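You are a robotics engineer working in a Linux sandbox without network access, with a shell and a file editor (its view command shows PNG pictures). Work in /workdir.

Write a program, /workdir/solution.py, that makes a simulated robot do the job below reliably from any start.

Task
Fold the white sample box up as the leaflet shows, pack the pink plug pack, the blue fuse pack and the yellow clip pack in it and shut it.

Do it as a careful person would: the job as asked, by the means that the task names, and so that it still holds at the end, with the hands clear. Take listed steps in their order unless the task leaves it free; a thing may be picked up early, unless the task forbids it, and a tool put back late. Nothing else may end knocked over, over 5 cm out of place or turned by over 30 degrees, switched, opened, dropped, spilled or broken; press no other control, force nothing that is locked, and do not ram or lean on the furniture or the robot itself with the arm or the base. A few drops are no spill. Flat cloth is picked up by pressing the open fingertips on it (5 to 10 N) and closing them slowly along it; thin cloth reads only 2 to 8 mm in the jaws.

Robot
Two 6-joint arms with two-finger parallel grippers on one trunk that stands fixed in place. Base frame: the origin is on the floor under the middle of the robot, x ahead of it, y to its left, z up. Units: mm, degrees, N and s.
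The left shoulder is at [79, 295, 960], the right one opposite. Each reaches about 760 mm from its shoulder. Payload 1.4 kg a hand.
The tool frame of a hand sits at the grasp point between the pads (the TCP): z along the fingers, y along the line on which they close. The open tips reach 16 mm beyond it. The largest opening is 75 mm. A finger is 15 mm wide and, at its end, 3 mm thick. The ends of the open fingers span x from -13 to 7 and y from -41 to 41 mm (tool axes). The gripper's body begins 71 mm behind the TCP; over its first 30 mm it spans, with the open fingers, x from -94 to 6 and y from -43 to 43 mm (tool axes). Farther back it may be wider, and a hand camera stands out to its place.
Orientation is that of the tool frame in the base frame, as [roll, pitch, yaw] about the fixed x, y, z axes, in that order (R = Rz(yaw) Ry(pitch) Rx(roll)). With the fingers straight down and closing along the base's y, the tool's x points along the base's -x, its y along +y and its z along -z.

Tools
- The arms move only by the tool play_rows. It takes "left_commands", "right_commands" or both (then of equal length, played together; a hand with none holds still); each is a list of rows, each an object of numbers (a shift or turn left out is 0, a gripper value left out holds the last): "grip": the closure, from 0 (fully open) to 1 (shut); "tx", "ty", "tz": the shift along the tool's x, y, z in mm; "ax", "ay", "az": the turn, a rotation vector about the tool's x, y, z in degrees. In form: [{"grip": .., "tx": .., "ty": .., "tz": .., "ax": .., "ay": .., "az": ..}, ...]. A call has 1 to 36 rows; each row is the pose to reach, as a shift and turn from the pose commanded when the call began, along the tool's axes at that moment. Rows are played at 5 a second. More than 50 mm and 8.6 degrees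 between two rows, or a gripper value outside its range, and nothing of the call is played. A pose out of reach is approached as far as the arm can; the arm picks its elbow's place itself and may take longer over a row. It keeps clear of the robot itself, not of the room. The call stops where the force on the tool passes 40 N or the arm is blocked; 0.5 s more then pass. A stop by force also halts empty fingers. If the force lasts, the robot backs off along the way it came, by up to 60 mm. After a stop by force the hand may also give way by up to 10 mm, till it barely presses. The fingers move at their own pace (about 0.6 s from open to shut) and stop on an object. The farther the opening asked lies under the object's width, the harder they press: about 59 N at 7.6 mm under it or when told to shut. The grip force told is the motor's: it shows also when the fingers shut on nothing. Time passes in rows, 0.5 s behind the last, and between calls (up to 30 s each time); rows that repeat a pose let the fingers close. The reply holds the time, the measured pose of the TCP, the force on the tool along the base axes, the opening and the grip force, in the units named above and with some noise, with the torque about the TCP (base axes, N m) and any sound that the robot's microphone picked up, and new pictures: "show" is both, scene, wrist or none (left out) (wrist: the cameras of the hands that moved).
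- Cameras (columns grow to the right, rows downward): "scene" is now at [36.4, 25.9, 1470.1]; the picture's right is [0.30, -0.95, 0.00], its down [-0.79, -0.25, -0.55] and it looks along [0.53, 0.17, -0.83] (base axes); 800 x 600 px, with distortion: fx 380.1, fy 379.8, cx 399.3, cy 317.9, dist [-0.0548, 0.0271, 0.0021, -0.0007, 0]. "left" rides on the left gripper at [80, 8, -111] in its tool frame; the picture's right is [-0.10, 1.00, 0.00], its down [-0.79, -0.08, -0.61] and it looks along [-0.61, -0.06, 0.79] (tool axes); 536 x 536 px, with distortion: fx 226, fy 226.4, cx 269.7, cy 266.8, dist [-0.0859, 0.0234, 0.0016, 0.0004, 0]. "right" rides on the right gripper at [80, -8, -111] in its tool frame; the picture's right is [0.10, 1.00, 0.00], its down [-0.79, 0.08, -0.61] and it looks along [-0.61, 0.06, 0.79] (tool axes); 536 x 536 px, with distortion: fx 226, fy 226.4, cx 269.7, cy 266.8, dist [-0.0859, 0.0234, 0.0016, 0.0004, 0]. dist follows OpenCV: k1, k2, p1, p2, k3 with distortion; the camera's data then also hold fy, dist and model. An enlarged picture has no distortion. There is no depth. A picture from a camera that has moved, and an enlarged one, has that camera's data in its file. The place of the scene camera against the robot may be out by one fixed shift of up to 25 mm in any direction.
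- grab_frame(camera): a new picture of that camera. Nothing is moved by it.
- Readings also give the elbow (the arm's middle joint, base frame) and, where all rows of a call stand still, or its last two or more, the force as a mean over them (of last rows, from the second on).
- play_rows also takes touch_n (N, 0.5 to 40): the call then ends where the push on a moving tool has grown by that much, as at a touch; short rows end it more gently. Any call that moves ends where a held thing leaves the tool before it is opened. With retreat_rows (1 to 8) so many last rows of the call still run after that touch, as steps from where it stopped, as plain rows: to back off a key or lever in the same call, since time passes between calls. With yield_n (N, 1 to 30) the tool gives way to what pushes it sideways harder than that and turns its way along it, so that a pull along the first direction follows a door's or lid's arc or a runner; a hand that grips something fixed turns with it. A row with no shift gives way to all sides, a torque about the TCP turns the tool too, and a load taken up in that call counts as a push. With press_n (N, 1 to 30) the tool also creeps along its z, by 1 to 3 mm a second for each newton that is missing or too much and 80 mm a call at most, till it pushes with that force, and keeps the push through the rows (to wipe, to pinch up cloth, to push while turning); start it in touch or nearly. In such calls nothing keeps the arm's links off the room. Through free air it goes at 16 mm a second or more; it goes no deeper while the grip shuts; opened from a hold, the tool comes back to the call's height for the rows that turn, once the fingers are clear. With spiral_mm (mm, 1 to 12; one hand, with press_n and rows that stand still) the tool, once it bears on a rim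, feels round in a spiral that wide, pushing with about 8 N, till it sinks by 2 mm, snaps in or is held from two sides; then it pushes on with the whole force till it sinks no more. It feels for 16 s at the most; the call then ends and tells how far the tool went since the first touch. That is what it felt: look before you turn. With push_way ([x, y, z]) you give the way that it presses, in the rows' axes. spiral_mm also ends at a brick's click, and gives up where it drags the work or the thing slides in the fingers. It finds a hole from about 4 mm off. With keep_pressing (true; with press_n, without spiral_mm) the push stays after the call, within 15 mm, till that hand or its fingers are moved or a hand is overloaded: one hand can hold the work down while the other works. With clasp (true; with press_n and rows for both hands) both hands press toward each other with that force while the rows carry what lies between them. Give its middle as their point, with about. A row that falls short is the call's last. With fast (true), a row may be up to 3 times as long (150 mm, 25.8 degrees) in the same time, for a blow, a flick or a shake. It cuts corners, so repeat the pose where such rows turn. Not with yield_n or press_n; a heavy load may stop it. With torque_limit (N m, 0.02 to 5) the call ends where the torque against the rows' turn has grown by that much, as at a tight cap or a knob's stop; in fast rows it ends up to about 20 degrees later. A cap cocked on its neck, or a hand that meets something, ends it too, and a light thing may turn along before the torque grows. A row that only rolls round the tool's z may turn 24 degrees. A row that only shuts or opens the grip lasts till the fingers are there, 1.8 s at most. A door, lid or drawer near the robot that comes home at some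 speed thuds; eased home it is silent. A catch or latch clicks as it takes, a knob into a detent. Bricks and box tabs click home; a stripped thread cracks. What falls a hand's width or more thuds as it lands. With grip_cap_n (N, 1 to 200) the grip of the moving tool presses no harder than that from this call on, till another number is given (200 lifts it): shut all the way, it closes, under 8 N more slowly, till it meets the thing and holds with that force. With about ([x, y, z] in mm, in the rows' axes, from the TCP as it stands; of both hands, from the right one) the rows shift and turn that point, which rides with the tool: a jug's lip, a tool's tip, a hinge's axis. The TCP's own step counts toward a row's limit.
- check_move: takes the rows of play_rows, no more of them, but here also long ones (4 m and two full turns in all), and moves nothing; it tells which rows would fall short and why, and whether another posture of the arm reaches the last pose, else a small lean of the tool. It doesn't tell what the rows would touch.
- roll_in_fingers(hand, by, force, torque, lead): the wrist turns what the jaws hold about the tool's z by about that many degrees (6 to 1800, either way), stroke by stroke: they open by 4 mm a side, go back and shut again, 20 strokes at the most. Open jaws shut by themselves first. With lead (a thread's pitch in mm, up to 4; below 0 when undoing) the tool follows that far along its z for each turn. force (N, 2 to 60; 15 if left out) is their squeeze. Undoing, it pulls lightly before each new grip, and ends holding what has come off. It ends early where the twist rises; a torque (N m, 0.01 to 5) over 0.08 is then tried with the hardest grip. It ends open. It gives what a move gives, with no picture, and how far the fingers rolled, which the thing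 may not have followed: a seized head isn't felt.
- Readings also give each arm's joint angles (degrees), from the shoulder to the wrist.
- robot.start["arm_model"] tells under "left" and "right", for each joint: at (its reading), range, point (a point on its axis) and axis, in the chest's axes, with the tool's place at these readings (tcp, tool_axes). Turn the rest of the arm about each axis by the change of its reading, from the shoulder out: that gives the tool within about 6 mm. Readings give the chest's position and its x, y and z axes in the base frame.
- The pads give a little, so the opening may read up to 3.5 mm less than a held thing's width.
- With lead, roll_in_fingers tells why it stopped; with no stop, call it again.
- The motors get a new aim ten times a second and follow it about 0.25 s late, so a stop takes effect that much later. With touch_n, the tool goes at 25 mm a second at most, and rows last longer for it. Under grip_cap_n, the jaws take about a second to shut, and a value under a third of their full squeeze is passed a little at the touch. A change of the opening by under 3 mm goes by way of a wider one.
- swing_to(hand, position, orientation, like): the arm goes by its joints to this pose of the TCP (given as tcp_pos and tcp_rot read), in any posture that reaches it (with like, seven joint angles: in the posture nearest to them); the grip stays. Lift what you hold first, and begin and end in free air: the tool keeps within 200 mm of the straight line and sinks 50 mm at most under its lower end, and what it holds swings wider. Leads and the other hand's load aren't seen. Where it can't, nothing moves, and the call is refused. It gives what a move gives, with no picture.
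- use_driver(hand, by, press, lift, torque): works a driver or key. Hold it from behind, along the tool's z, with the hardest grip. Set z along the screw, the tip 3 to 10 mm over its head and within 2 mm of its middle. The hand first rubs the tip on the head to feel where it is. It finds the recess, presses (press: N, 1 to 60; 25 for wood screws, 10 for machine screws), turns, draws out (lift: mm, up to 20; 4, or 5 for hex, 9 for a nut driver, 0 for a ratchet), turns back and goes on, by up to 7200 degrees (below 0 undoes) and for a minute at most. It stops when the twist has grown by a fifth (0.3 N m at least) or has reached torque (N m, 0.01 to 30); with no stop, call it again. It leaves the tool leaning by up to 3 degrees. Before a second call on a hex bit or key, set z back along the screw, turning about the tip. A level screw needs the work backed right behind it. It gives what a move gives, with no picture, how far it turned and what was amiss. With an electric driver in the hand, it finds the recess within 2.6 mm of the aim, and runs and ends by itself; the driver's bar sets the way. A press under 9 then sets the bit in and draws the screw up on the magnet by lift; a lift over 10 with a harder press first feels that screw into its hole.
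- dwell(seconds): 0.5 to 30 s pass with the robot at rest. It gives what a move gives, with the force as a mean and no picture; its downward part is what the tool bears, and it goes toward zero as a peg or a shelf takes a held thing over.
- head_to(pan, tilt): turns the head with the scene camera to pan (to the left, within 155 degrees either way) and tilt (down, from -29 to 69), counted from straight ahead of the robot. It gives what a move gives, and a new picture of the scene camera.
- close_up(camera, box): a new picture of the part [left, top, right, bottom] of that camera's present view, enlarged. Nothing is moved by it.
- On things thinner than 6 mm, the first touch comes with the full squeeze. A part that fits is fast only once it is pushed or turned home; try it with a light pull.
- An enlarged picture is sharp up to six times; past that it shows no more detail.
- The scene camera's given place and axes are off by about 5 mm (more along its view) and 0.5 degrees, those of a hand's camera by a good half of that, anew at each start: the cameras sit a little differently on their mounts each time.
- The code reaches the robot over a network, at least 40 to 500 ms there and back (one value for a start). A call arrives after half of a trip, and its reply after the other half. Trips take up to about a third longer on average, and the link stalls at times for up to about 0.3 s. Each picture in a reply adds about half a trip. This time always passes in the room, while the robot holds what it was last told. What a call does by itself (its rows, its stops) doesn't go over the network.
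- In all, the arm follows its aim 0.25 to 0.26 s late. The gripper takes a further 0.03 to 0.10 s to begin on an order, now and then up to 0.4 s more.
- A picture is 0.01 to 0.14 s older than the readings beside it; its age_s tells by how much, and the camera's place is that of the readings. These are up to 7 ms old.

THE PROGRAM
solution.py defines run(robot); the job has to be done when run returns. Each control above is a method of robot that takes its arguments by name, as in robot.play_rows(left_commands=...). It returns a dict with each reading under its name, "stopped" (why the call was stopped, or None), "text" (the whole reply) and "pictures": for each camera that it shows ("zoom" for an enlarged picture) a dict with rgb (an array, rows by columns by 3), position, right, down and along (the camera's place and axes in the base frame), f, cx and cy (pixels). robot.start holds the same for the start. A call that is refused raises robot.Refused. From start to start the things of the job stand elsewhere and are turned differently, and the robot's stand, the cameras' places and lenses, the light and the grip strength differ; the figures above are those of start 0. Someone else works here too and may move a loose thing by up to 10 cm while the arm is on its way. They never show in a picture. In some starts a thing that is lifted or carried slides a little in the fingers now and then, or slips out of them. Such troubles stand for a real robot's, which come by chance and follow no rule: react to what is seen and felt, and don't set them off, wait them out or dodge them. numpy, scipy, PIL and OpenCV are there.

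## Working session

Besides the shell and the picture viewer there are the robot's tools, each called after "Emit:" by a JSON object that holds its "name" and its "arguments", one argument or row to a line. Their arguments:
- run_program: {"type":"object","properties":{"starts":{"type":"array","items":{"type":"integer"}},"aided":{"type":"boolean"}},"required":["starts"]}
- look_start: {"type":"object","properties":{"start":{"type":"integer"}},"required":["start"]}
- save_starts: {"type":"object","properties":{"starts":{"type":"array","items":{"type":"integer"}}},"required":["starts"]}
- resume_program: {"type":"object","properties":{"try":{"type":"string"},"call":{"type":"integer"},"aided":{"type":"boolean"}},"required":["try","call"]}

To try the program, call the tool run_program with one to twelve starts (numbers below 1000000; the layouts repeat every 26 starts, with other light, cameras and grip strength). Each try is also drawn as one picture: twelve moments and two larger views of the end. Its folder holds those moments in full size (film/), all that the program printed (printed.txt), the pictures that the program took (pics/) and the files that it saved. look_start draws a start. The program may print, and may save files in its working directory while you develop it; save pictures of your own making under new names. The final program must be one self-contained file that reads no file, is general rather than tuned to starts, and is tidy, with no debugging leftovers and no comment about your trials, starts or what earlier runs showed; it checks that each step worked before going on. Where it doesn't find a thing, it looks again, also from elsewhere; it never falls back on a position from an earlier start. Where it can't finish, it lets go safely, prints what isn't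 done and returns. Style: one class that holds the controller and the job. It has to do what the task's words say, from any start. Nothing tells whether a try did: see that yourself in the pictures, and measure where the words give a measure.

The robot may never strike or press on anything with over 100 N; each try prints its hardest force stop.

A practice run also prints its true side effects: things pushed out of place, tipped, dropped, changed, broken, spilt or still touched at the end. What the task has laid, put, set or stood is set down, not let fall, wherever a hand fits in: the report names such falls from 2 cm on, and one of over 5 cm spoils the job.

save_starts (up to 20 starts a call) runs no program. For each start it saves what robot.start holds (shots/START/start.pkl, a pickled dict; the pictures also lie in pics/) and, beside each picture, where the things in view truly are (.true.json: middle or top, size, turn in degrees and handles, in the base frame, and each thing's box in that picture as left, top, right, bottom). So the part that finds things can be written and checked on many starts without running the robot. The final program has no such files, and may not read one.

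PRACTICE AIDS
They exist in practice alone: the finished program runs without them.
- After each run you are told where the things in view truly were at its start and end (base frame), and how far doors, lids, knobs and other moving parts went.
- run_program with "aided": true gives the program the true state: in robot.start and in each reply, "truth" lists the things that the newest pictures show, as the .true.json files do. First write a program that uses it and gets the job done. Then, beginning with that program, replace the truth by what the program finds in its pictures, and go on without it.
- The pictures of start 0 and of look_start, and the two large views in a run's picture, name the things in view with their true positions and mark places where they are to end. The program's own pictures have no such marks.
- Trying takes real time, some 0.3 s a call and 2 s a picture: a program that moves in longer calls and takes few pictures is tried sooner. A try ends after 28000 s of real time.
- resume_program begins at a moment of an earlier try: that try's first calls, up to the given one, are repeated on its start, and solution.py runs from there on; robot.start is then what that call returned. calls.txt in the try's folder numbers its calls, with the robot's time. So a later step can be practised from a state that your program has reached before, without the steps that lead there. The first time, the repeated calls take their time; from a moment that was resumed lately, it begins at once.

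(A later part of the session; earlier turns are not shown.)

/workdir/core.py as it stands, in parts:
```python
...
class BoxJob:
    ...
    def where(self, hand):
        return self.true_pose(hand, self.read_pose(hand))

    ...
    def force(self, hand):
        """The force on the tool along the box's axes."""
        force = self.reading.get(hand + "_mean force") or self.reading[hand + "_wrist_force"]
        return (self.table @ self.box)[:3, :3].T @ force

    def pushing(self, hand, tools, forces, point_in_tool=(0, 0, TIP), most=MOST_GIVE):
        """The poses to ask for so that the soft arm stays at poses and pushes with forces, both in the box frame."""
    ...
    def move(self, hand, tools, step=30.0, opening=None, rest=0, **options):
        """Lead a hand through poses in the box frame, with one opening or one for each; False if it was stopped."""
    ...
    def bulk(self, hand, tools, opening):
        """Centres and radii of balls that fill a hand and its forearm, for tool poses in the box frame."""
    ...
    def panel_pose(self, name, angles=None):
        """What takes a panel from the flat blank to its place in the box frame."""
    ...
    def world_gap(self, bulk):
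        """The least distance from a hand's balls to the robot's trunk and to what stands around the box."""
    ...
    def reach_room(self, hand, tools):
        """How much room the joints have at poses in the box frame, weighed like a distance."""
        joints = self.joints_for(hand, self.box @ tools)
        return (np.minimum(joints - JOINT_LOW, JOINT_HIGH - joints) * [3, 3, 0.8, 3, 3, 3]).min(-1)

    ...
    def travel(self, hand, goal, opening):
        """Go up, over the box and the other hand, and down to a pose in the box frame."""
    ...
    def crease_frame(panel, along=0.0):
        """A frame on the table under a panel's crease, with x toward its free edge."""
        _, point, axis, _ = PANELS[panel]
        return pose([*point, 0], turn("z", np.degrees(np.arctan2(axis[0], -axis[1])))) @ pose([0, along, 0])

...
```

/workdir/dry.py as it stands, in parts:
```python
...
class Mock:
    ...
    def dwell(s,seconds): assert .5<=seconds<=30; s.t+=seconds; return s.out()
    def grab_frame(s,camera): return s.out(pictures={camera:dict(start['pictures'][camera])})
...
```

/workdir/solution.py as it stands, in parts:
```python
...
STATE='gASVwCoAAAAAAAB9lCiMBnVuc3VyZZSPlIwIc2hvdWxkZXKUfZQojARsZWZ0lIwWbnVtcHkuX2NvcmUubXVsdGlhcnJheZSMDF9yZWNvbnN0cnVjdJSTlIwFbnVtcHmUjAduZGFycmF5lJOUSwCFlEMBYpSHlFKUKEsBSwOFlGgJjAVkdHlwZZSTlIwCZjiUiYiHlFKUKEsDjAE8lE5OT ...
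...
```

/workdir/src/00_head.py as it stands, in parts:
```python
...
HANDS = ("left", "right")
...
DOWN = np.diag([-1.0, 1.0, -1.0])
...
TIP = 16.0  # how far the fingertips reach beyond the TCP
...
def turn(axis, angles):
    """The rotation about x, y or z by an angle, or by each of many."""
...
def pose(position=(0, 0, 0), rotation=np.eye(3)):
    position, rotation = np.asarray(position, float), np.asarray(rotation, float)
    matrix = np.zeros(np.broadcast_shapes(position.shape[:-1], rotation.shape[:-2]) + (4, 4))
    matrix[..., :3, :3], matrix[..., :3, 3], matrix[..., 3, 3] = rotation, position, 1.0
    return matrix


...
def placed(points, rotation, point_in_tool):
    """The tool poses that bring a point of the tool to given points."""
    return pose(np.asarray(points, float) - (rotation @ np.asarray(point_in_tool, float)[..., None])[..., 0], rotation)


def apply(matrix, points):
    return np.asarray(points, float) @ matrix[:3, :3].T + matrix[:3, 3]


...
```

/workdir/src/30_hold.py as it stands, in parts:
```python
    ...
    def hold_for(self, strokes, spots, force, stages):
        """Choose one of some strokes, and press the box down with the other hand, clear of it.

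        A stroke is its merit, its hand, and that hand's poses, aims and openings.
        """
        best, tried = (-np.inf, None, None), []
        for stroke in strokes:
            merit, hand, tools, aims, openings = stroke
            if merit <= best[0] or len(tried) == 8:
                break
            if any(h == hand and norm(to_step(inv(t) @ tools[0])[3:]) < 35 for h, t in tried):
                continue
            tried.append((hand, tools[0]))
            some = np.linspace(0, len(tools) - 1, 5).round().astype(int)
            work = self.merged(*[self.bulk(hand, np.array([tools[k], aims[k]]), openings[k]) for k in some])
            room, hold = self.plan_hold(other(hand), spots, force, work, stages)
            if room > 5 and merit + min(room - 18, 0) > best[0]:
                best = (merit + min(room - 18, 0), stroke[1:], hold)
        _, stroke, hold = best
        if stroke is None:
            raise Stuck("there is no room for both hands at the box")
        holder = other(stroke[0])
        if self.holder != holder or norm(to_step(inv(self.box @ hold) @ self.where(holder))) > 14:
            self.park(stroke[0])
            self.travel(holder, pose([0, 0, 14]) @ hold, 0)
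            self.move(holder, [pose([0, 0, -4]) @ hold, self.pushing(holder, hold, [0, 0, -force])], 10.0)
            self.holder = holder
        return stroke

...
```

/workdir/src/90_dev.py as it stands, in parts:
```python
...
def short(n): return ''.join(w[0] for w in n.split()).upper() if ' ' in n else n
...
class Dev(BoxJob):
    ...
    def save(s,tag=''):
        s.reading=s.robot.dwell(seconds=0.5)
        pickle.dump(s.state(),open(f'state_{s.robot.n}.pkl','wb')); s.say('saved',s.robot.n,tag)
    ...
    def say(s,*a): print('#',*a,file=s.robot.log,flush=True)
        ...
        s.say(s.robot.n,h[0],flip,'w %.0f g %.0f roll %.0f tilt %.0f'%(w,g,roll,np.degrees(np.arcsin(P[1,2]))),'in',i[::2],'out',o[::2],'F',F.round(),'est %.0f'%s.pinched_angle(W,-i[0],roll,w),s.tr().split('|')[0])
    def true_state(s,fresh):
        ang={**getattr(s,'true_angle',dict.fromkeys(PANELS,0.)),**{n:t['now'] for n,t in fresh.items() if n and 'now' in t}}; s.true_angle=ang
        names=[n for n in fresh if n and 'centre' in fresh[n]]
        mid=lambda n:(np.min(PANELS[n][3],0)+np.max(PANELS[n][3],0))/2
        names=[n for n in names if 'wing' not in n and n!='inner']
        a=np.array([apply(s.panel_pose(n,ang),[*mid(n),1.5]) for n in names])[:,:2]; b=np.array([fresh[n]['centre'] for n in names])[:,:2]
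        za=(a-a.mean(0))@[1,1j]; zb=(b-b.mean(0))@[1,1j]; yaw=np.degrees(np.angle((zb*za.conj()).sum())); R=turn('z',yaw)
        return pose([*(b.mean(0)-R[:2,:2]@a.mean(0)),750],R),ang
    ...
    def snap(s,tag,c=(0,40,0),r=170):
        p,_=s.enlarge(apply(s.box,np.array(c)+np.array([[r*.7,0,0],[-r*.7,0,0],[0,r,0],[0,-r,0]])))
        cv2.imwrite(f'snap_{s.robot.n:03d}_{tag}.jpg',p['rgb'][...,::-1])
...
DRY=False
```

Emit:
{"name": "resume_program", "arguments": {
  "try": "runs/049_start7",
  "call": 137,
  "aided": true
}}

```text
start 7: the program ran to its end; ended at 440 s after 31 calls; force stops 1, the hardest at 40 N; side effects: none; picture: runs/050_start7/film.png
truly, at the start (base frame, mm): white sample box middle [458.0, 43.0, 751.0], turned -5.0 degrees; pink plug pack middle [357.0, -225.0, 759.0], turned -95.0 degrees; white sample box inside top [458.0, 44.0, 753.0], turned -5.0 degrees; blue fuse pack middle [452.0, -289.0, 759.0], turned 8.0 degrees; yellow clip pack middle [484.0, -187.0, 759.0], turned -68.0 degrees; blue trial plug middle [405.0, -365.0, 794.0], turned -90.0 degrees; white sample box left side middle [365.0, 50.0, 751.0], turned to -0.0 degrees (shut 90.0, open 0.0); white sample box left front ear middle [358.0, -35.0, 751.0], turned to -0.0 degrees (shut 90.0, open 0.0); red trial plug middle [405.0, -430.0, 794.0], turned -90.0 degrees; white sample box left back ear middle [372.0, 133.0, 751.0], turned to 0.0 degrees (shut 90.0, open 0.0); white sample box inner wall middle [447.0, -90.0, 751.0], turned to 0.0 degrees (shut 90.0, open 0.0); white twin adaptor middle [507.0, -400.0, 786.0], turned -90.0 degrees; white sample box front wall middle [451.0, -40.0, 751.0], turned to -0.0 degrees (shut 90.0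, open 0.0); white sample box wall top middle [449.0, -65.0, 751.0], turned to -0.0 degrees (shut 90.0, open 0.0); white sample box back wall middle [465.0, 126.0, 751.0], turned to -0.0 degrees (shut 90.0, open 0.0); white sample box left lid wing middle [389.0, 213.0, 751.0], turned to 0.0 degrees (shut 90.0, open 0.0)
truly, at the end (base frame, mm): white sample box middle [416.0, 68.0, 752.0], turned -5.0 degrees; pink plug pack middle [357.0, -225.0, 759.0], turned -95.0 degrees; white sample box inside top [416.0, 70.0, 753.0], turned -5.0 degrees; blue fuse pack middle [452.0, -289.0, 759.0], turned 8.0 degrees; yellow clip pack middle [484.0, -187.0, 759.0], turned -68.0 degrees; white sample box inner wall middle [406.0, -46.0, 775.0], turned to 60.5 degrees (shut 90.0, open 0.0); white sample box wall top middle [406.0, -39.0, 753.0], turned to 19.5 degrees (shut 90.0, open 0.0); white sample box front wall middle [409.0, -15.0, 752.0], turned to 0.0 degrees (shut 90.0, open 0.0); white sample box right front ear middle [460.0, 8.0, 778.0], turned to 93.7 degrees (shut 90.0, open 0.0); white sample box left front ear middle [362.0, 9.0, 777.0], turned to 77.8 degrees (shut 90.0, open 0.0); white sample box right side middle [492.0, 61.0, 773.0], turned to 78.3 degrees (shut 90.0, open 0.0); white sample box left side middle [342.0, 75.0, 773.0], turned to 81.5 degrees (shut 90.0, open 0.0); white sample box right back ear middle [473.0, 124.0, 777.0], turned to 83.4 degrees (shut 90.0, open 0.0); white sample box left back ear middle [371.0, 131.0, 776.0], turned to 89.3 degrees (shut 90.0, open 0.0); white sample box back wall middle [424.0, 151.0, 752.0], turned to -0.0 degrees (shut 90.0, open 0.0); sample box leaflet middle [700.0, -30.0, 883.0], turned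 -100.0 degrees
truly, parts that move: white sample box left side turns from 90 (shut) to 0 (open) degrees: -0 at the start, -0 to 89.3 on the way, 81.5 at the end; white sample box left front ear turns from 90 (shut) to 0 (open) degrees: -0 at the start, -0.8 to 135.2 on the way, 77.8 at the end; white sample box left back ear turns from 90 (shut) to 0 (open) degrees: 0 at the start, -0.8 to 153.6 on the way, 89.3 at the end; white sample box inner wall turns from 90 (shut) to 0 (open) degrees: 0 at the start, 0 to 60.5 on the way, 60.5 at the end; white sample box front wall turns from 90 (shut) to 0 (open) degrees: -0 at the start, -0.2 to 0.1 on the way, 0 at the end; white sample box wall top turns from 90 (shut) to 0 (open) degrees: -0 at the start, -0 to 19.6 on the way, 19.5 at the end; white sample box back wall turns from 90 (shut) to 0 (open) degrees: -0 at the start, -0 to 0.2 on the way, -0 at the end; white sample box left lid wing turns from 90 (shut) to 0 (open) degrees: 0 at the start, 0 to 0 on the way, 0 at the end
```

```bash
cd /workdir && W=170 ./lg; ./wm 1 - 'snap*.jpg'
```

```text
/workdir/runs/050_start7
# 144 swept right aim [-49.9 -38.5  25.8] at [-43.6 -61.   22.1] F [-0.2 -5.1  2.2] gap 58/46 NFE=129.6 NBE=89.6 FBE=83.7 NS=89.3 FS=67.2 FFE=93.5 | box [415.0, 50.0, 751
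# 147 LOOK [-44.2   3.9  -0.8] FS=67 FFE=94 FBE=84 NS=82 NFE=78 NBE=90
# saved 148 
# 155 LOOK [-43.8   3.9  -0.6] rim=8 inner=2 FS=77 FFE=94 FBE=84 NS=82 NFE=78 NBE=90
# 161 LOOK [-44.2  21.2  -0.3] rim=13 inner=7 FS=78 FFE=94 FBE=83 NS=82 NFE=78 NBE=89
# 166 LOOK [-44.2  22.1  -0.5] rim=20 inner=60 FS=78 FFE=94 FBE=83 NS=82 NFE=78 NBE=89
# saved 167 
```

View /workdir/pics/m.jpg

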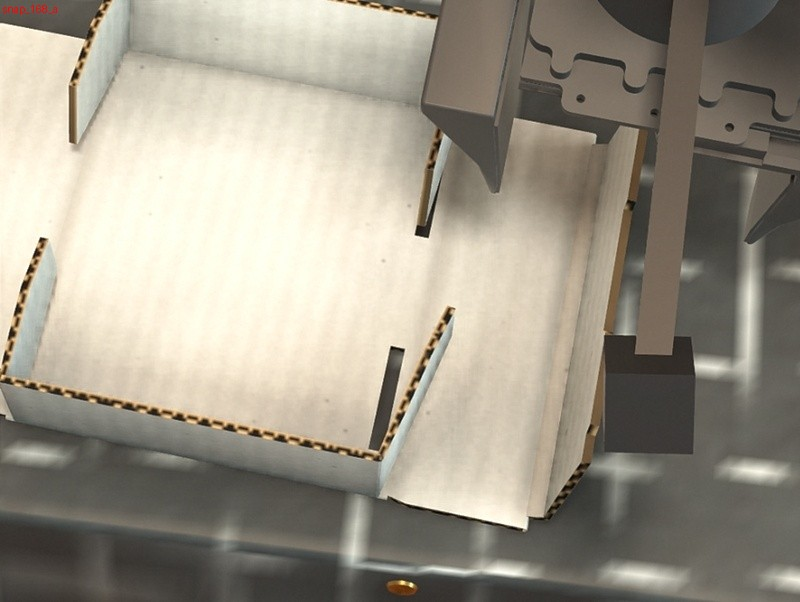

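```bash
cd /workdir && cat > src/50_front.py <<'E'
    # ---------------------------------------------------------------- the front wall

    def straddling(self, way, rows):
        """Poses and aims of a hand that closes across a crease.

        A row holds the place of the outer fingertip (outward, up), the inward roll, the opening, and the push
        (inward, down).
        """
        hand, crease, flip, tilt = way
        out, up, roll, opening, inward, down = np.array(rows, float).T
        upright, zero = turn("x", tilt) @ turn("z", 90 * flip) @ DOWN, 0 * roll
        outer = np.c_[zero, -flip * opening / 2, zero + TIP]
        tools = crease[..., None, :, :] @ placed(np.c_[out, zero, up], turn("y", -roll) @ upright, outer)
        return tools, self.pushing(hand, tools, np.c_[-inward, zero, -down] @ inv(crease[..., :3, :3]), outer)

    def straddle_strokes(self, panel, rows):
        """The ways in which either hand can go through some rows at a crease, best first."""
        strokes, openings = [], np.array(rows)[:, 3]
        for hand, flip, tilt in product(HANDS, (1, -1), np.arange(-48, 49, 8)):
            way = hand, self.crease_frame(panel), flip, tilt
            tools, aims = self.straddling(way, rows)
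            room = min(self.reach_room(hand, tools).min() - 3, self.reach_room(hand, aims).min(), 20)
            if room > 0:
                room = min(room, self.world_gap(self.bulk(hand, tools, 30)).min() + 10)
                strokes.append((room - 0.25 * abs(tilt), hand, tools, aims, openings, way))
        return sorted(strokes, key=lambda s: -s[0])

E
python3 - <<'E'
p='/workdir/src/30_hold.py'; s=open(p).read()
s=s.replace("merit, hand, tools, aims, openings = stroke\n","merit, hand, tools, aims, openings = stroke[:5]\n")
open(p,'w').write(s)
E
cat > exp/e30.py <<'E'
def run(robot):
    j=Dev(robot,STATE); hook=j.angle['rim']+j.angle['inner']
    rows=[]
    for a in (0,15,30,45,60,72):
        roll=min(a+hook-90,25); ang={'front':a,'inner':roll+90-a-j.angle['rim']}
        p=apply(inv(j.crease_frame('front'))@j.panel_pose('inner',ang),(0,-130,0))
        rows.append((p[0],p[2],roll,3,5*np.sin(np.radians(a)),-5*np.cos(np.radians(a))))
    n=len(rows)
    rows+=[(50,8,-45,75,0,0),(38,8,-45,75,1,0),(24,20,-45,75,4,-3),(1.5,31,-45,75,10,0),(1.5,31,-40,38,10,0),(1.5,31,-20,36,10,4),(1.5,29,0,34,10,8),(1.5,24,0,30,9,10)]
    st=j.straddle_strokes('front',rows); j.say([(round(s[0]),s[1],s[5][2:]) for s in st[:5]])
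    h,tools,aims,ws,way=j.hold_for(st,[(0,0),(0,10),(0,20)],18,[{}])
    j.say(h,way[2:])
    j.travel(h,tools[0]@pose([0,0,-35]),34); j.move(h,[tools[0]],10); j.save()
    j.move(h,[],opening=0,rest=4,grip_cap_n=30)
    j.move(h,aims[1:3],10); j.st('lift',h,cam=h)
    j.move(h,aims[3:n],10); j.st('lift',h,cam=h); j.snap('a',(0,-50,20),100)
    j.move(h,[tools[3]]*4,10,60); j.st('let',h,cam=h); j.save()
    for t,a,w in zip(tools[n:],aims[n:],ws[n:]):
        j.move(h,[a],12,w,grip_cap_n=40); j.st('w%d'%j.reading[h+'_gripper_width'],h,(0,-way[2]*w/2,16),h)
    j.save(); j.snap('b',(0,-50,20),100)
    j.move(h,[],opening=0,rest=6); j.st('w%d'%j.reading[h+'_gripper_width'],h,cam=h); j.save(); j.snap('c',(0,-50,20),100)
E
./b e30 050 167 .
```

```text
# [(12, 'right', (1, np.int64(24))), (12, 'right', (1, np.int64(32))), (10, 'right', (1, np.int64(40))), (8, 'left', (1, np.int64(48))), (5, 'right', (1, np.int64(48)))]
# right (1, np.int64(24))
# saved 173 
# 176 lift right aim [ 10.6 -75.2  64.9] at [ 10.6 -75.2  64.9] F [0.5 0.6 0.1] gap 70/70 floor=45.0 front=45.0 rim=45.0 inner=45.0 back=45.0 lid=45.0 flap=45.0 NS=45.0 N
# 178 lift right aim [  3.7 -34.   75. ] at [  3.7 -34.   75. ] F [0.5 0.6 0.1] gap 24/24 floor=45.0 front=45.0 rim=45.0 inner=45.0 back=45.0 lid=45.0 flap=45.0 NS=45.0 N
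# 181 let right aim [  0. -87.  55.] at [  0. -87.  55.] F [0.5 0.6 0.1] gap 47/47 floor=45.0 front=45.0 rim=45.0 inner=45.0 back=45.0 lid=45.0 flap=45.0 NS=45.0 NFE=45.0
# saved 182 
# 184 w75 right aim [   0.  -111.5    8. ] at [   0.  -111.5    8. ] F [0.5 0.6 0.1] gap 108/108 floor=45.0 front=45.0 rim=45.0 inner=45.0 back=45.0 lid=45.0 flap=45.0 NS
# 186 w75 right aim [  0.8 -94.2  12. ] at [  0.8 -94.2  12. ] F [0.5 0.6 0.1] gap 93/93 floor=45.0 front=45.0 rim=45.0 inner=45.0 back=45.0 lid=45.0 flap=45.0 NS=45.0 NF
# 188 w75 right aim [ 13.4 -52.4  57.1] at [ 13.4 -52.4  57.1] F [0.5 0.6 0.1] gap 84/84 floor=45.0 front=45.0 rim=45.0 inner=45.0 back=45.0 lid=45.0 flap=45.0 NS=45.0 NF
# 190 w75 right aim [ 1.2 -9.5 79.1] at [ 1.2 -9.5 79.1] F [0.5 0.6 0.1] gap 68/68 floor=45.0 front=45.0 rim=45.0 inner=45.0 back=45.0 lid=45.0 flap=45.0 NS=45.0 NFE=45.0
# 192 w38 right aim [ 1.6 -9.3 79.1] at [ 1.6 -9.3 79.1] F [0.5 0.6 0.1] gap 68/68 floor=45.0 front=45.0 rim=45.0 inner=45.0 back=45.0 lid=45.0 flap=45.0 NS=45.0 NFE=45.0
# 194 w36 right aim [-6.1 -5.5 54.5] at [-6.1 -5.5 54.5] F [0.5 0.6 0.1] gap 41/41 floor=45.0 front=45.0 rim=45.0 inner=45.0 back=45.0 lid=45.0 flap=45.0 NS=45.0 NFE=45.0
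# 196 w34 right aim [-12.9  -0.4  24.7] at [-12.9  -0.4  24.7] F [0.5 0.6 0.1] gap 24/24 floor=45.0 front=45.0 rim=45.0 inner=45.0 back=45.0 lid=45.0 flap=45.0 NS=45.0 NF
# 198 w30 right aim [-18.7 -14.4   7.8] at [-18.7 -14.4   7.8] F [0.5 0.6 0.1] gap 37/37 floor=45.0 front=45.0 rim=45.0 inner=45.0 back=45.0 lid=45.0 flap=45.0 NS=45.0 NF
# saved 199 
# 202 w0 right aim [-19.3   0.4  10.2] at [-19.3   0.4  10.2] F [0.5 0.6 0.1] gap 49/49 floor=45.0 front=45.0 rim=45.0 inner=45.0 back=45.0 lid=45.0 flap=45.0 NS=45.0 NFE
# saved 203 
dry ok 14s
```

Emit:
{"name": "resume_program", "arguments": {
  "try": "runs/050_start7",
  "call": 167,
  "aided": true
}}

```text
start 7: the program ran to its end; ended at 503 s after 37 calls; force stops 0; side effects: sample box is still touched; sample box front is still touched; sample box roll is still touched; sample box inner is still touched; sample box right back ear is still touched; picture: runs/051_start7/film.png
truly, at the start (base frame, mm): white sample box middle [458.0, 43.0, 751.0], turned -5.0 degrees; pink plug pack middle [357.0, -225.0, 759.0], turned -95.0 degrees; white sample box inside top [458.0, 44.0, 753.0], turned -5.0 degrees; blue fuse pack middle [452.0, -289.0, 759.0], turned 8.0 degrees; yellow clip pack middle [484.0, -187.0, 759.0], turned -68.0 degrees; blue trial plug middle [405.0, -365.0, 794.0], turned -90.0 degrees; white sample box left side middle [365.0, 50.0, 751.0], turned to -0.0 degrees (shut 90.0, open 0.0); white sample box left front ear middle [358.0, -35.0, 751.0], turned to -0.0 degrees (shut 90.0, open 0.0); red trial plug middle [405.0, -430.0, 794.0], turned -90.0 degrees; white sample box left back ear middle [372.0, 133.0, 751.0], turned to 0.0 degrees (shut 90.0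, open 0.0); white sample box inner wall middle [447.0, -90.0, 751.0], turned to 0.0 degrees (shut 90.0, open 0.0); white twin adaptor middle [507.0, -400.0, 786.0], turned -90.0 degrees; white sample box front wall middle [451.0, -40.0, 751.0], turned to -0.0 degrees (shut 90.0, open 0.0); white sample box wall top middle [449.0, -65.0, 751.0], turned to -0.0 degrees (shut 90.0, open 0.0); white sample box back wall middle [465.0, 126.0, 751.0], turned to -0.0 degrees (shut 90.0, open 0.0); white sample box left lid wing middle [389.0, 213.0, 751.0], turned to 0.0 degrees (shut 90.0, open 0.0)
truly, at the end (base frame, mm): white sample box middle [418.0, 69.0, 751.0], turned -6.0 degrees; pink plug pack middle [357.0, -225.0, 759.0], turned -95.0 degrees; white sample box inside top [418.0, 71.0, 753.0], turned -6.0 degrees; yellow clip pack middle [484.0, -187.0, 759.0], turned -68.0 degrees; white sample box wall top middle [413.0, 27.0, 794.0], turned to -6.4 degrees (shut 90.0, open 0.0); white sample box inner wall middle [414.0, 29.0, 776.0], turned to 156.9 degrees (shut 90.0, open 0.0); white sample box front wall middle [412.0, 17.0, 771.0], turned to 114.3 degrees (shut 90.0, open 0.0); white sample box back wall middle [426.0, 152.0, 751.0], turned to 0.3 degrees (shut 90.0, open 0.0); white sample box right back ear middle [486.0, 125.0, 782.0], turned to 80.5 degrees (shut 90.0, open 0.0); white sample box left back ear middle [360.0, 134.0, 783.0], turned to 89.3 degrees (shut 90.0, open 0.0); white sample box right front ear middle [489.0, 29.0, 774.0], turned to 161.2 degrees (shut 90.0, open 0.0); white sample box right side middle [500.0, 61.0, 770.0], turned to 58.0 degrees (shut 90.0, open 0.0); white sample box left front ear middle [338.0, 44.0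, 774.0], turned to 159.9 degrees (shut 90.0, open 0.0); white sample box left side middle [334.0, 77.0, 769.0], turned to 54.4 degrees (shut 90.0, open 0.0); white sample box lid middle [434.0, 230.0, 752.0], turned to -0.1 degrees (shut 90.0, open 0.0); white sample box right lid wing middle [516.0, 224.0, 752.0], turned to 0.0 degrees (shut 90.0, open 0.0)
truly, parts that move: white sample box left side turns from 90 (shut) to 0 (open) degrees: -0 at the start, -0 to 89.3 on the way, 54.4 at the end; white sample box left front ear turns from 90 (shut) to 0 (open) degrees: -0 at the start, -0.7 to 159.9 on the way, 159.9 at the end; white sample box left back ear turns from 90 (shut) to 0 (open) degrees: 0 at the start, 0 to 89.6 on the way, 89.3 at the end; white sample box inner wall turns from 90 (shut) to 0 (open) degrees: 0 at the start, 0 to 156.9 on the way, 156.9 at the end; white sample box front wall turns from 90 (shut) to 0 (open) degrees: -0 at the start, -0.2 to 114.3 on the way, 114.3 at the end; white sample box wall top turns from 90 (shut) to 0 (open) degrees: -0 at the start, -6.4 to 25.4 on the way, -6.4 at the end; white sample box back wall turns from 90 (shut) to 0 (open) degrees: -0 at the start, -0 to 0.3 on the way, 0.3 at the end; white sample box left lid wing turns from 90 (shut) to 0 (open) degrees: 0 at the start, 0 to 0 on the way, 0 at the end
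```

```bash
cd /workdir && W=230 ./lg | sed 's/[NF]BE=[0-9.]* //g'; ./wm 3 - 'snap*.jpg'
```

```text
/workdir/runs/051_start7
# [(12, 'right', (1, np.int64(24))), (12, 'right', (1, np.int64(32))), (10, 'right', (1, np.int64(40))), (8, 'left', (1, np.int64(48))), (5, 'right', (1, np.int64(48)))]
# right (1, np.int64(24))
# saved 173 
# 176 lift right aim [ 10.6 -75.2  64.9] at [  3.6 -91.4  55.7] F [ 0.1 -0.1 -3.5] gap 62/70 inner=48.0 rim=19.4 front=41.3 NFE=77.7 FFE=93.5 FS=83.9 NS=81.5 | box [418.0, 68.0, 751.0] -6.0 tilt 0
# 178 lift right aim [  3.7 -34.   75. ] at [  3.9 -56.   70.7] F [-1.2 -5.4 -1.4] gap 22/24 inner=16.4 rim=12.4 front=84.3 NFE=88.0 FFE=93.5 FS=84.0 NS=77.7 | box [418.0, 68.0, 751.0] -6.0 tilt 0
# 181 let right aim [  0. -87.  55.] at [  2.  -84.4  51.3] F [ 1.1  2.  -0.3] gap 33/47 inner=50.1 rim=19.4 front=40.9 NFE=77.8 FFE=93.5 FS=84.0 NS=77.7 | box [418.0, 68.0, 751.0] -6.0 tilt 0
# saved 182 
# 184 w74 right aim [   0.  -111.5    8. ] at [   6.1 -108.4    9.5] F [-0.3  0.9  0. ] gap 85/108 inner=50.1 rim=19.4 front=40.9 NFE=77.8 FFE=93.5 FS=84.0 NS=77.7 | box [418.0, 68.0, 751.0] -6.0 tilt 0
# 186 w74 right aim [  0.8 -94.2  12. ] at [  5.8 -93.1  13.4] F [-1.7 -0.9 -0.6] gap 75/93 inner=50.1 rim=19.4 front=40.9 NFE=77.8 FFE=93.5 FS=84.0 NS=77.7 | box [418.0, 68.0, 751.0] -6.0 tilt 0
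# 188 w74 right aim [ 13.4 -52.4  57.1] at [  8.2 -70.9  30.7] F [ 0.3 -2.1 -3.9] gap 64/84 inner=50.1 rim=19.4 front=73.3 FFE=93.5 NFE=84.4 FS=84.1 NS=75.7 | box [418.0, 68.0, 751.0] -6.0 tilt 0
# 190 w74 right aim [ 1.2 -9.5 79.1] at [ 10.1 -57.8  39.7] F [ -2.7 -11.    0.3] gap 54/68 inner=50.0 rim=18.4 front=93.9 NFE=105.8 FFE=141.0 FS=83.7 NS=75.7 | box [418.0, 68.0, 751.0] -6.0 tilt 0
# 192 w39 right aim [ 1.6 -9.3 79.1] at [ 10.2 -56.1  41.3] F [ -1.9 -11.8   2.3] gap 62/68 rim=18.4 inner=50.0 front=94.6 NFE=109.9 FFE=149.0 FS=83.5 NS=75.1 | box [418.0, 69.0, 751.0] -6.0 tilt 0
# 194 w36 right aim [-6.1 -5.5 54.5] at [  9.7 -48.1  40.4] F [-1.  -9.   2.1] gap 46/41 rim=18.4 inner=51.1 front=106.3 FFE=149.8 NFE=149.2 FS=65.9 NS=66.0 | box [418.0, 69.0, 751.0] -6.0 tilt 0
# 196 w34 right aim [-12.9  -0.4  24.7] at [  9.5 -43.4  40.1] F [ -1.8 -10.9   9.6] gap 36/24 rim=24.8 inner=56.5 front=112.1 FFE=157.5 NFE=157.0 FS=58.9 NS=57.8 | box [418.0, 69.0, 751.0] -6.0 tilt 0
# 198 w31 right aim [-18.7 -14.4   7.8] at [  9.1 -42.2  37.9] F [-0.6 -9.7 11.6] gap 37/37 rim=23.7 inner=60.8 front=113.5 FFE=159.3 NFE=158.0 FS=58.5 NS=55.8 | box [418.0, 69.0, 751.0] -6.0 tilt 0
# saved 199 
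# 202 w4 right aim [-19.3   0.4  10.2] at [  9.5 -37.8  39.6] F [-0.2 -9.  14.8] gap 53/49 rim=-6.4 inner=156.9 front=114.3 FFE=161.2 FS=58.0 NFE=159.9 NS=54.4 | box [418.0, 69.0, 751.0] -6.0 tilt 0
# saved 203 
```

View /workdir/pics/m.jpg

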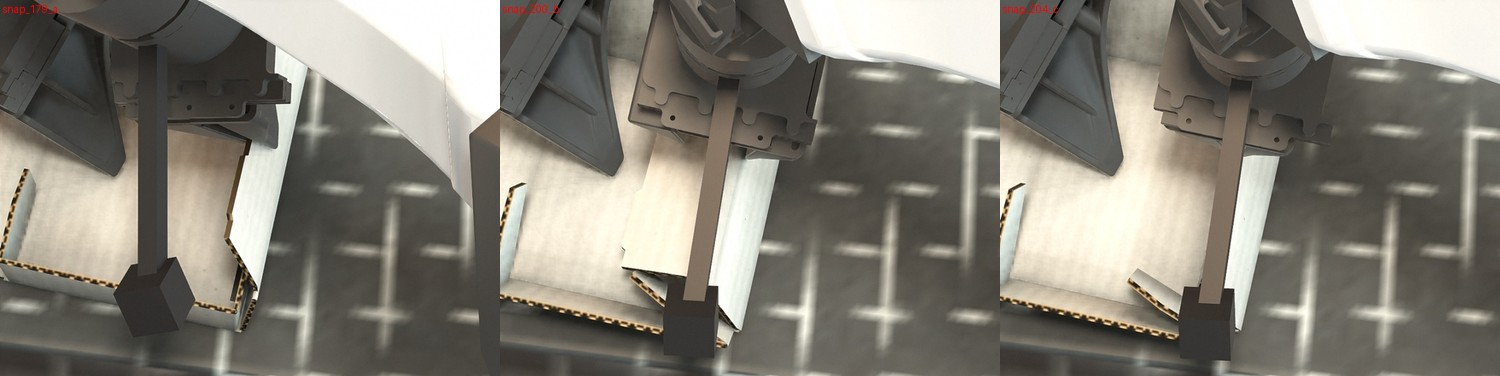

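```bash
cd /workdir
cat > src/50_front.py <<'E'
    # ---------------------------------------------------------------- the front wall

    def follow(self, hand, tools, aims, openings, within=4.0, **options):
        """Go through poses under light loads, and make up for what the soft arm falls short by."""
        extra = np.zeros(3)
        for tool, aim, opening, near in zip(tools, aims, openings, np.broadcast_to(within, len(tools))):
            for _ in range(4):
                if not self.move(hand, [pose(extra) @ aim], 12.0, opening, **options):
                    return False
                miss = apply(tool, (0, 0, TIP)) - apply(inv(self.box) @ self.where(hand), (0, 0, TIP))
                extra = np.clip(extra + 0.7 * miss, -25, 25)
                self.trace(hand, miss, extra)
                if norm(miss) < near:
                    break
        return True

    def straddling(self, way, rows):
        """Poses and aims of a hand that closes across a crease.

        A row holds the place of the inner fingertip (outward, up), the inward roll, the opening, and the push
        (inward, down).
        """
        hand, crease, flip, tilt = way
        out, up, roll, opening, inward, down = np.array(rows, float).T
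        upright, zero = turn("x", tilt) @ turn("z", 90 * flip) @ DOWN, 0 * roll
        inner = np.c_[zero + np.clip(-40 * upright[2, 0], -6, 7), flip * opening / 2, zero + TIP]
        tools = crease[..., None, :, :] @ placed(np.c_[out, zero, up], turn("y", -roll) @ upright, inner)
        return tools, self.pushing(hand, tools, np.c_[-inward, zero, -down] @ inv(crease[..., :3, :3]), inner)

    def straddle_strokes(self, panel, rows):
        """The ways in which either hand can go through some rows at a crease, best first."""
        strokes, openings = [], np.array(rows)[:, 3]
        for hand, flip, tilt in product(HANDS, (1, -1), np.arange(-48, 49, 8)):
            way = hand, self.crease_frame(panel), flip, tilt
            tools, aims = self.straddling(way, rows)
            room = min(self.reach_room(hand, tools).min() - 3, self.reach_room(hand, aims).min(), 20)
            if room > 0:
                room = min(room, self.world_gap(self.bulk(hand, tools, 30)).min() + 10)
                strokes.append((room - 0.25 * abs(tilt), hand, tools, aims, openings, way))
        return sorted(strokes, key=lambda s: -s[0])

E
python3 - <<'E'
p='/workdir/src/90_dev.py'; s=open(p).read()
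s=s.replace("    def true_state(","""    def trace(s,h,miss,extra):
        if not s.verbose or DRY: return
        s.robot.grab_frame(camera=h); f=s.robot.fresh
        s.say(s.robot.n,'miss',miss,'ex',extra.round(),'F',s.force(h).round(),'w%.0f'%s.reading[h+'_gripper_width'],' '.join(f"{short(n)}={f[n]['now']:.0f}" for n in s.shown if n in f))
    shown=['front','rim','inner','near front ear','far front ear','near side','far side']
    def true_state(""")
open(p,'w').write(s)
E
cat > exp/e31.py <<'E'
def run(robot):
    j=Dev(robot,STATE)
    rows=[(101,3,-45,0,0,0),(80,2,-45,0,1,0),(69,14,-45,0,2,-1.5),(58,35,-42,0,3,-1.5),(46,50,-38,0,3,-1),(31,61,-34,10,3.2,0),(14,68,-29,24,3,1),(-2,69,-24,38,3,1.7),(-17,66,-20,38,2.3,2.5),
      (-23,58,-17,38,1.5,4.5),(-26,49,-15,37,0,6.5),(-26,41,-8,31,0,6.5),(-24,33,0,28,0,6.5),(-21,26,0,24.5,0,6),(-14,23,0,17,0,4),(-7,23,0,9,0,2)]
    st=j.straddle_strokes('front',rows); j.say([(round(s[0]),s[1],s[5][2:]) for s in st[:5]])
    h,tools,aims,ws,way=j.hold_for(st,[(0,15),(0,25),(0,35)],16,[{}])
    j.say(h,way[2:])
    j.travel(h,pose([0,0,25])@tools[0],0); j.save()
    j.follow(h,tools,aims,ws,[3,4,6,8,8,8,8,6,4,4,3,3,3,3,3,3],grip_cap_n=25)
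    j.save(); j.snap('b',(0,-50,20),100)
E
./b e31 050 161 .
```

```text
# [(14, 'right', (1, np.int64(0))), (12, 'right', (1, np.int64(8))), (10, 'right', (1, np.int64(16))), (6, 'right', (1, np.int64(24))), (4, 'right', (1, np.int64(-8)))]
# right (1, np.int64(0))
# saved 166 
# saved 195 
dry ok 2s
```

Emit:
{"name": "resume_program", "arguments": {
  "try": "runs/050_start7",
  "call": 161,
  "aided": true
}}

```text
start 7: the program ran to its end; ended at 472 s after 50 calls; force stops 0; side effects: sample box is still touched; sample box front is still touched; sample box inner is still touched; picture: runs/052_start7/film.png
truly, at the start (base frame, mm): white sample box middle [458.0, 43.0, 751.0], turned -5.0 degrees; pink plug pack middle [357.0, -225.0, 759.0], turned -95.0 degrees; white sample box inside top [458.0, 44.0, 753.0], turned -5.0 degrees; blue fuse pack middle [452.0, -289.0, 759.0], turned 8.0 degrees; yellow clip pack middle [484.0, -187.0, 759.0], turned -68.0 degrees; blue trial plug middle [405.0, -365.0, 794.0], turned -90.0 degrees; white sample box left side middle [365.0, 50.0, 751.0], turned to -0.0 degrees (shut 90.0, open 0.0); white sample box left front ear middle [358.0, -35.0, 751.0], turned to -0.0 degrees (shut 90.0, open 0.0); red trial plug middle [405.0, -430.0, 794.0], turned -90.0 degrees; white sample box left back ear middle [372.0, 133.0, 751.0], turned to 0.0 degrees (shut 90.0, open 0.0); white sample box inner wall middle [447.0, -90.0, 751.0], turned to 0.0 degrees (shut 90.0, open 0.0); white twin adaptor middle [507.0, -400.0, 786.0], turned -90.0 degrees; white sample box front wall middle [451.0, -40.0, 751.0], turned to -0.0 degrees (shut 90.0, open 0.0); white sample box wall top middle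 [449.0, -65.0, 751.0], turned to -0.0 degrees (shut 90.0, open 0.0); white sample box back wall middle [465.0, 126.0, 751.0], turned to -0.0 degrees (shut 90.0, open 0.0); white sample box left lid wing middle [389.0, 213.0, 751.0], turned to 0.0 degrees (shut 90.0, open 0.0)
truly, at the end (base frame, mm): white sample box middle [416.0, 67.0, 751.0], turned -5.0 degrees; pink plug pack middle [357.0, -225.0, 759.0], turned -95.0 degrees; white sample box inside top [416.0, 69.0, 753.0], turned -5.0 degrees; yellow clip pack middle [484.0, -187.0, 759.0], turned -68.0 degrees; white sample box wall top middle [411.0, 8.0, 798.0], turned to 29.0 degrees (shut 90.0, open 0.0); white sample box inner wall middle [412.0, 26.0, 788.0], turned to 97.7 degrees (shut 90.0, open 0.0); white sample box front wall middle [410.0, 6.0, 773.0], turned to 90.3 degrees (shut 90.0, open 0.0); white sample box right front ear middle [458.0, 6.0, 776.0], turned to 91.9 degrees (shut 90.0, open 0.0); white sample box left front ear middle [364.0, 14.0, 776.0], turned to 91.9 degrees (shut 90.0, open 0.0); white sample box right back ear middle [471.0, 123.0, 776.0], turned to 83.4 degrees (shut 90.0, open 0.0); white sample box back wall middle [423.0, 150.0, 752.0], turned to 0.0 degrees (shut 90.0, open 0.0); white sample box left back ear middle [371.0, 130.0, 776.0], turned to 89.3 degrees (shut 90.0, open 0.0); white sample box right side middle [490.0, 61.0, 773.0], turned to 82.8 degrees (shut 90.0, open 0.0); white sample box left side middle [342.0, 74.0, 773.0], turned to 82.8 degrees (shut 90.0, open 0.0); white sample box lid middle [430.0, 228.0, 752.0], turned to -0.0 degrees (shut 90.0, open 0.0); white sample box right lid wing middle [513.0, 223.0, 752.0], turned to 0.0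 degrees (shut 90.0, open 0.0)
truly, parts that move: white sample box left side turns from 90 (shut) to 0 (open) degrees: -0 at the start, -0 to 89.3 on the way, 82.8 at the end; white sample box left front ear turns from 90 (shut) to 0 (open) degrees: -0 at the start, -0.7 to 135.2 on the way, 91.9 at the end; white sample box left back ear turns from 90 (shut) to 0 (open) degrees: 0 at the start, 0 to 89.6 on the way, 89.3 at the end; white sample box inner wall turns from 90 (shut) to 0 (open) degrees: 0 at the start, 0 to 97.7 on the way, 97.7 at the end; white sample box front wall turns from 90 (shut) to 0 (open) degrees: -0 at the start, -0.2 to 92.1 on the way, 90.3 at the end; white sample box wall top turns from 90 (shut) to 0 (open) degrees: -0 at the start, -0 to 36.2 on the way, 29 at the end; white sample box back wall turns from 90 (shut) to 0 (open) degrees: -0 at the start, -0 to 0.2 on the way, 0 at the end; white sample box left lid wing turns from 90 (shut) to 0 (open) degrees: 0 at the start, 0 to 0 on the way, 0 at the end
```

```bash
cd /workdir && W=200 ./lg; ./wm 2 - 'snap*.jpg'
```

```text
/workdir/runs/052_start7
# [(14, 'right', (1, np.int64(0))), (12, 'right', (1, np.int64(8))), (10, 'right', (1, np.int64(16))), (6, 'right', (1, np.int64(24))), (4, 'right', (1, np.int64(-8)))]
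# right (1, np.int64(0))
# saved 166 
# 168 miss [-4.5 -2.6 -1.5] ex [-3. -2. -1.] F [ 1. -1.  0.] w0 front=0 rim=13 inner=7 NFE=78 FFE=94 NS=82 FS=78
# 170 miss [-1.3 -1.3  0.7] ex [-4. -3. -1.] F [1. 1. 0.] w0 front=0 rim=13 inner=7 NFE=78 FFE=94 NS=82 FS=78
# 172 miss [ 1.5  0.6 -2.2] ex [-3. -2. -2.] F [-0. -1.  0.] w0 front=0 rim=14 inner=8 NFE=78 FFE=94 NS=82 FS=78
# 174 miss [0.6 5.4 2.9] ex [-3.  1. -0.] F [-2. -5.  2.] w0 front=-0 rim=22 inner=12 NFE=78 FFE=94 NS=82 FS=78
# 176 miss [ 0.8  1.  -0.7] ex [-2.  2. -1.] F [-1. -6.  1.] w0 front=0 rim=26 inner=16 NFE=78 FFE=94 NS=82 FS=78
# 178 miss [-1.2 -3.7  1.2] ex [-3. -0.  0.] F [ 0. -3. -3.] w0 front=17 rim=31 inner=17 NFE=78 FFE=94 NS=82 FS=78
# 180 miss [-1.2 -3.8  0.4] ex [-4. -3.  1.] F [-1. -1. -3.] w0 front=37 rim=28 inner=15 NFE=78 FFE=94 NS=82 FS=78
# 182 miss [ 0.2 -2.4  0.5] ex [-4. -5.  1.] F [-1. -2. -2.] w10 front=52 rim=27 inner=15 NFE=79 FFE=94 NS=80 FS=78
# 184 miss [-0.1 -0.9 -1.6] ex [-4. -6. -0.] F [-1. -2.  1.] w24 front=66 rim=26 inner=15 NFE=83 FFE=94 NS=78 FS=78
# 186 miss [ 0.1 -3.1 -2.5] ex [-4. -8. -2.] F [-3. -2.  1.] w38 front=80 rim=26 inner=14 NFE=87 FFE=94 NS=78 FS=78
# 188 miss [-0.2 -0.3 -1. ] ex [-4. -8. -3.] F [-1. -2.  2.] w38 front=90 rim=27 inner=15 NFE=94 FFE=94 NS=78 FS=78
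# 190 miss [ 0.   2.5 -0.5] ex [-4. -6. -3.] F [-1. -2.  5.] w38 front=92 rim=36 inner=21 NFE=98 FFE=99 NS=78 FS=78
# 192 miss [ 0.3  4.5 -4.7] ex [-4. -3. -6.] F [-2. -1.  9.] w38 front=92 rim=35 inner=34 NFE=98 FFE=99 NS=78 FS=78
# 194 miss [0.2 3.5 0.8] ex [-3. -1. -6.] F [-1. -3.  9.] w38 front=92 rim=30 inner=58 NFE=96 FFE=97 NS=78 FS=78
# 196 miss [0.3 3.5 1.2] ex [-3.  2. -5.] F [-3. -3. 10.] w38 front=92 rim=31 inner=59 NFE=96 FFE=97 NS=79 FS=79
# 198 miss [0.3 3.1 1.2] ex [-3.  4. -4.] F [-1. -3.  9.] w38 front=92 rim=32 inner=59 NFE=97 FFE=97 NS=79 FS=79
# 200 miss [-0.1  2.5 -6.2] ex [-3.  6. -8.] F [-1. -3.  9.] w31 front=92 rim=33 inner=60 NFE=97 FFE=97 NS=80 FS=80
# 202 miss [ 0.3  2.4 -5.1] ex [ -3.   8. -12.] F [-2. -4. 11.] w31 front=92 rim=34 inner=62 NFE=97 FFE=97 NS=80 FS=80
# 204 miss [ 0.1  2.2 -3.9] ex [ -3.   9. -15.] F [-1. -4. 12.] w31 front=92 rim=33 inner=67 NFE=96 FFE=96 NS=80 FS=80
# 206 miss [-0.7 -4.4  4.5] ex [ -3.   6. -11.] F [-0. -3.  9.] w31 front=91 rim=28 inner=88 NFE=93 FFE=93 NS=81 FS=81
# 208 miss [-1.1 -4.  -0.2] ex [ -4.   3. -12.] F [-2. -2. 10.] w28 front=91 rim=28 inner=96 NFE=92 FFE=92 NS=82 FS=82
209 play_rows 470.5 [([0.1, -0.5, -0.6], 0.0), ([-0.4, 0.4, 0.1], 28.2)] ['stopped in row 1 (right hand): the held thing left the tool; the commanded pose is now the measured one'] stopped in row 1 (r
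# saved 210 
```

```bash
cd /workdir
python3 - <<'E'
p='/workdir/src/50_front.py'; s=open(p).read()
s=s.replace("""                if not self.move(hand, [pose(extra) @ aim], 12.0, opening, **options):
                    return False
""","""                if not self.move(hand, [pose(extra) @ aim], 12.0, opening, **options):
                    if "left the tool" in self.reading["stopped"]:
                        continue
                    return False
""")
s=s.replace("within=4.0, **options):","within=4.0, waits=0, **options):")
s=s.replace("for tool, aim, opening, near in zip(tools, aims, openings, np.broadcast_to(within, len(tools))):","for tool, aim, (opening, near, wait) in zip(tools, aims, np.broadcast(openings, within, waits)):")
s=s.replace("12.0, opening, **options)","12.0, opening, 5 * int(wait), **options)")
open(p,'w').write(s)
E
cat > exp/e31.py <<'E'
def run(robot):
    j=Dev(robot,STATE)
    rows=np.array([(101,3,-45,0,0,0,3,0),(80,2,-45,0,1,0,4,0),(69,14,-45,0,4,-1.5,6,0),(58,35,-42,0,3,-1.5,8,0),(46,50,-38,0,2,-1.5,8,0),(31,61,-34,10,2,-1,8,0),(14,68,-29,20,2,0,8,0),(-2,69,-24,25,2,1,6,0),(-16,66,-22,25,2,2.5,4,0),
      (-17,58,-22,25,2,7,4,0),(-17,52,-22,25,2,13,3,0),(-17,49,-22,25,2,15,3,6),(-17,48,-22,25,2,15,3,6),(-17,47,-22,25,2,15,3,6),(-18,41,-10,22,1,13,3,0),(-17,33,0,21,1,10,3,0),(-13,27,0,16,1,6,3,0),(-7,26,0,8,1,3,3,1)])
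    h='right'; way=(h,j.crease_frame('front'),1,0); tools,aims=j.straddling(way,rows[:,:6])
    tr=j.trace; j.trace=lambda h,m,e: j.opening[h]>1 and j.where(h)[2,3]<75 and tr(h,m,e)
    j.follow(h,tools,aims,rows[:,3],rows[:,6],rows[:,7],grip_cap_n=25)
    j.save(); j.snap('b',(0,-50,20),100)
E
./b e31 052 166 .
```

```text
# saved 213 
dry ok 0s
```

Emit:
{"name": "resume_program", "arguments": {
  "try": "runs/052_start7",
  "call": 166,
  "aided": true
}}

```text
start 7: the program ran to its end; ended at 570 s after 74 calls; force stops 0; side effects: sample box is still touched; sample box front is still touched; sample box inner is still touched; picture: runs/053_start7/film.png
truly, at the start (base frame, mm): white sample box middle [458.0, 43.0, 751.0], turned -5.0 degrees; pink plug pack middle [357.0, -225.0, 759.0], turned -95.0 degrees; white sample box inside top [458.0, 44.0, 753.0], turned -5.0 degrees; blue fuse pack middle [452.0, -289.0, 759.0], turned 8.0 degrees; yellow clip pack middle [484.0, -187.0, 759.0], turned -68.0 degrees; blue trial plug middle [405.0, -365.0, 794.0], turned -90.0 degrees; white sample box left side middle [365.0, 50.0, 751.0], turned to -0.0 degrees (shut 90.0, open 0.0); white sample box left front ear middle [358.0, -35.0, 751.0], turned to -0.0 degrees (shut 90.0, open 0.0); red trial plug middle [405.0, -430.0, 794.0], turned -90.0 degrees; white sample box left back ear middle [372.0, 133.0, 751.0], turned to 0.0 degrees (shut 90.0, open 0.0); white sample box inner wall middle [447.0, -90.0, 751.0], turned to 0.0 degrees (shut 90.0, open 0.0); white twin adaptor middle [507.0, -400.0, 786.0], turned -90.0 degrees; white sample box front wall middle [451.0, -40.0, 751.0], turned to -0.0 degrees (shut 90.0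, open 0.0); white sample box wall top middle [449.0, -65.0, 751.0], turned to -0.0 degrees (shut 90.0, open 0.0); white sample box back wall middle [465.0, 126.0, 751.0], turned to -0.0 degrees (shut 90.0, open 0.0); white sample box left lid wing middle [389.0, 213.0, 751.0], turned to 0.0 degrees (shut 90.0, open 0.0)
truly, at the end (base frame, mm): white sample box middle [415.0, 66.0, 753.0], turned -5.0 degrees; pink plug pack middle [357.0, -225.0, 759.0], turned -95.0 degrees; white sample box inside top [415.0, 68.0, 754.0], turned -5.0 degrees; yellow clip pack middle [484.0, -187.0, 759.0], turned -68.0 degrees; white sample box wall top middle [409.0, 10.0, 799.0], turned to 57.3 degrees (shut 90.0, open 0.0); white sample box inner wall middle [410.0, 12.0, 779.0], turned to 120.4 degrees (shut 90.0, open 0.0); white sample box front wall middle [409.0, 6.0, 776.0], turned to 90.6 degrees (shut 90.0, open 0.0); white sample box right front ear middle [455.0, 5.0, 777.0], turned to 90.0 degrees (shut 90.0, open 0.0); white sample box left front ear middle [364.0, 13.0, 777.0], turned to 90.0 degrees (shut 90.0, open 0.0); white sample box right back ear middle [469.0, 123.0, 774.0], turned to 83.3 degrees (shut 90.0, open 0.0); white sample box back wall middle [423.0, 149.0, 751.0], turned to 1.2 degrees (shut 90.0, open 0.0); white sample box left back ear middle [373.0, 130.0, 774.0], turned to 89.2 degrees (shut 90.0, open 0.0); white sample box right side middle [487.0, 60.0, 774.0], turned to 87.5 degrees (shut 90.0, open 0.0); white sample box left side middle [343.0, 74.0, 774.0], turned to 87.5 degrees (shut 90.0, open 0.0); white sample box lid middle [430.0, 227.0, 751.0], turned to 0.0 degrees (shut 90.0, open 0.0); white sample box right lid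 wing middle [513.0, 222.0, 752.0], turned to 0.0 degrees (shut 90.0, open 0.0)
truly, parts that move: white sample box left side turns from 90 (shut) to 0 (open) degrees: -0 at the start, -0 to 87.5 on the way, 87.5 at the end; white sample box left front ear turns from 90 (shut) to 0 (open) degrees: -0 at the start, -0 to 99 on the way, 90 at the end; white sample box left back ear turns from 90 (shut) to 0 (open) degrees: 0 at the start, 0 to 89.3 on the way, 89.2 at the end; white sample box inner wall turns from 90 (shut) to 0 (open) degrees: 0 at the start, 0 to 124.2 on the way, 120.4 at the end; white sample box front wall turns from 90 (shut) to 0 (open) degrees: -0 at the start, -0.2 to 92.2 on the way, 90.6 at the end; white sample box wall top turns from 90 (shut) to 0 (open) degrees: -0 at the start, -0 to 57.3 on the way, 57.3 at the end; white sample box back wall turns from 90 (shut) to 0 (open) degrees: -0 at the start, -0 to 2.2 on the way, 1.2 at the end; white sample box left lid wing turns from 90 (shut) to 0 (open) degrees: 0 at the start, 0 to 0 on the way, 0 at the end
```

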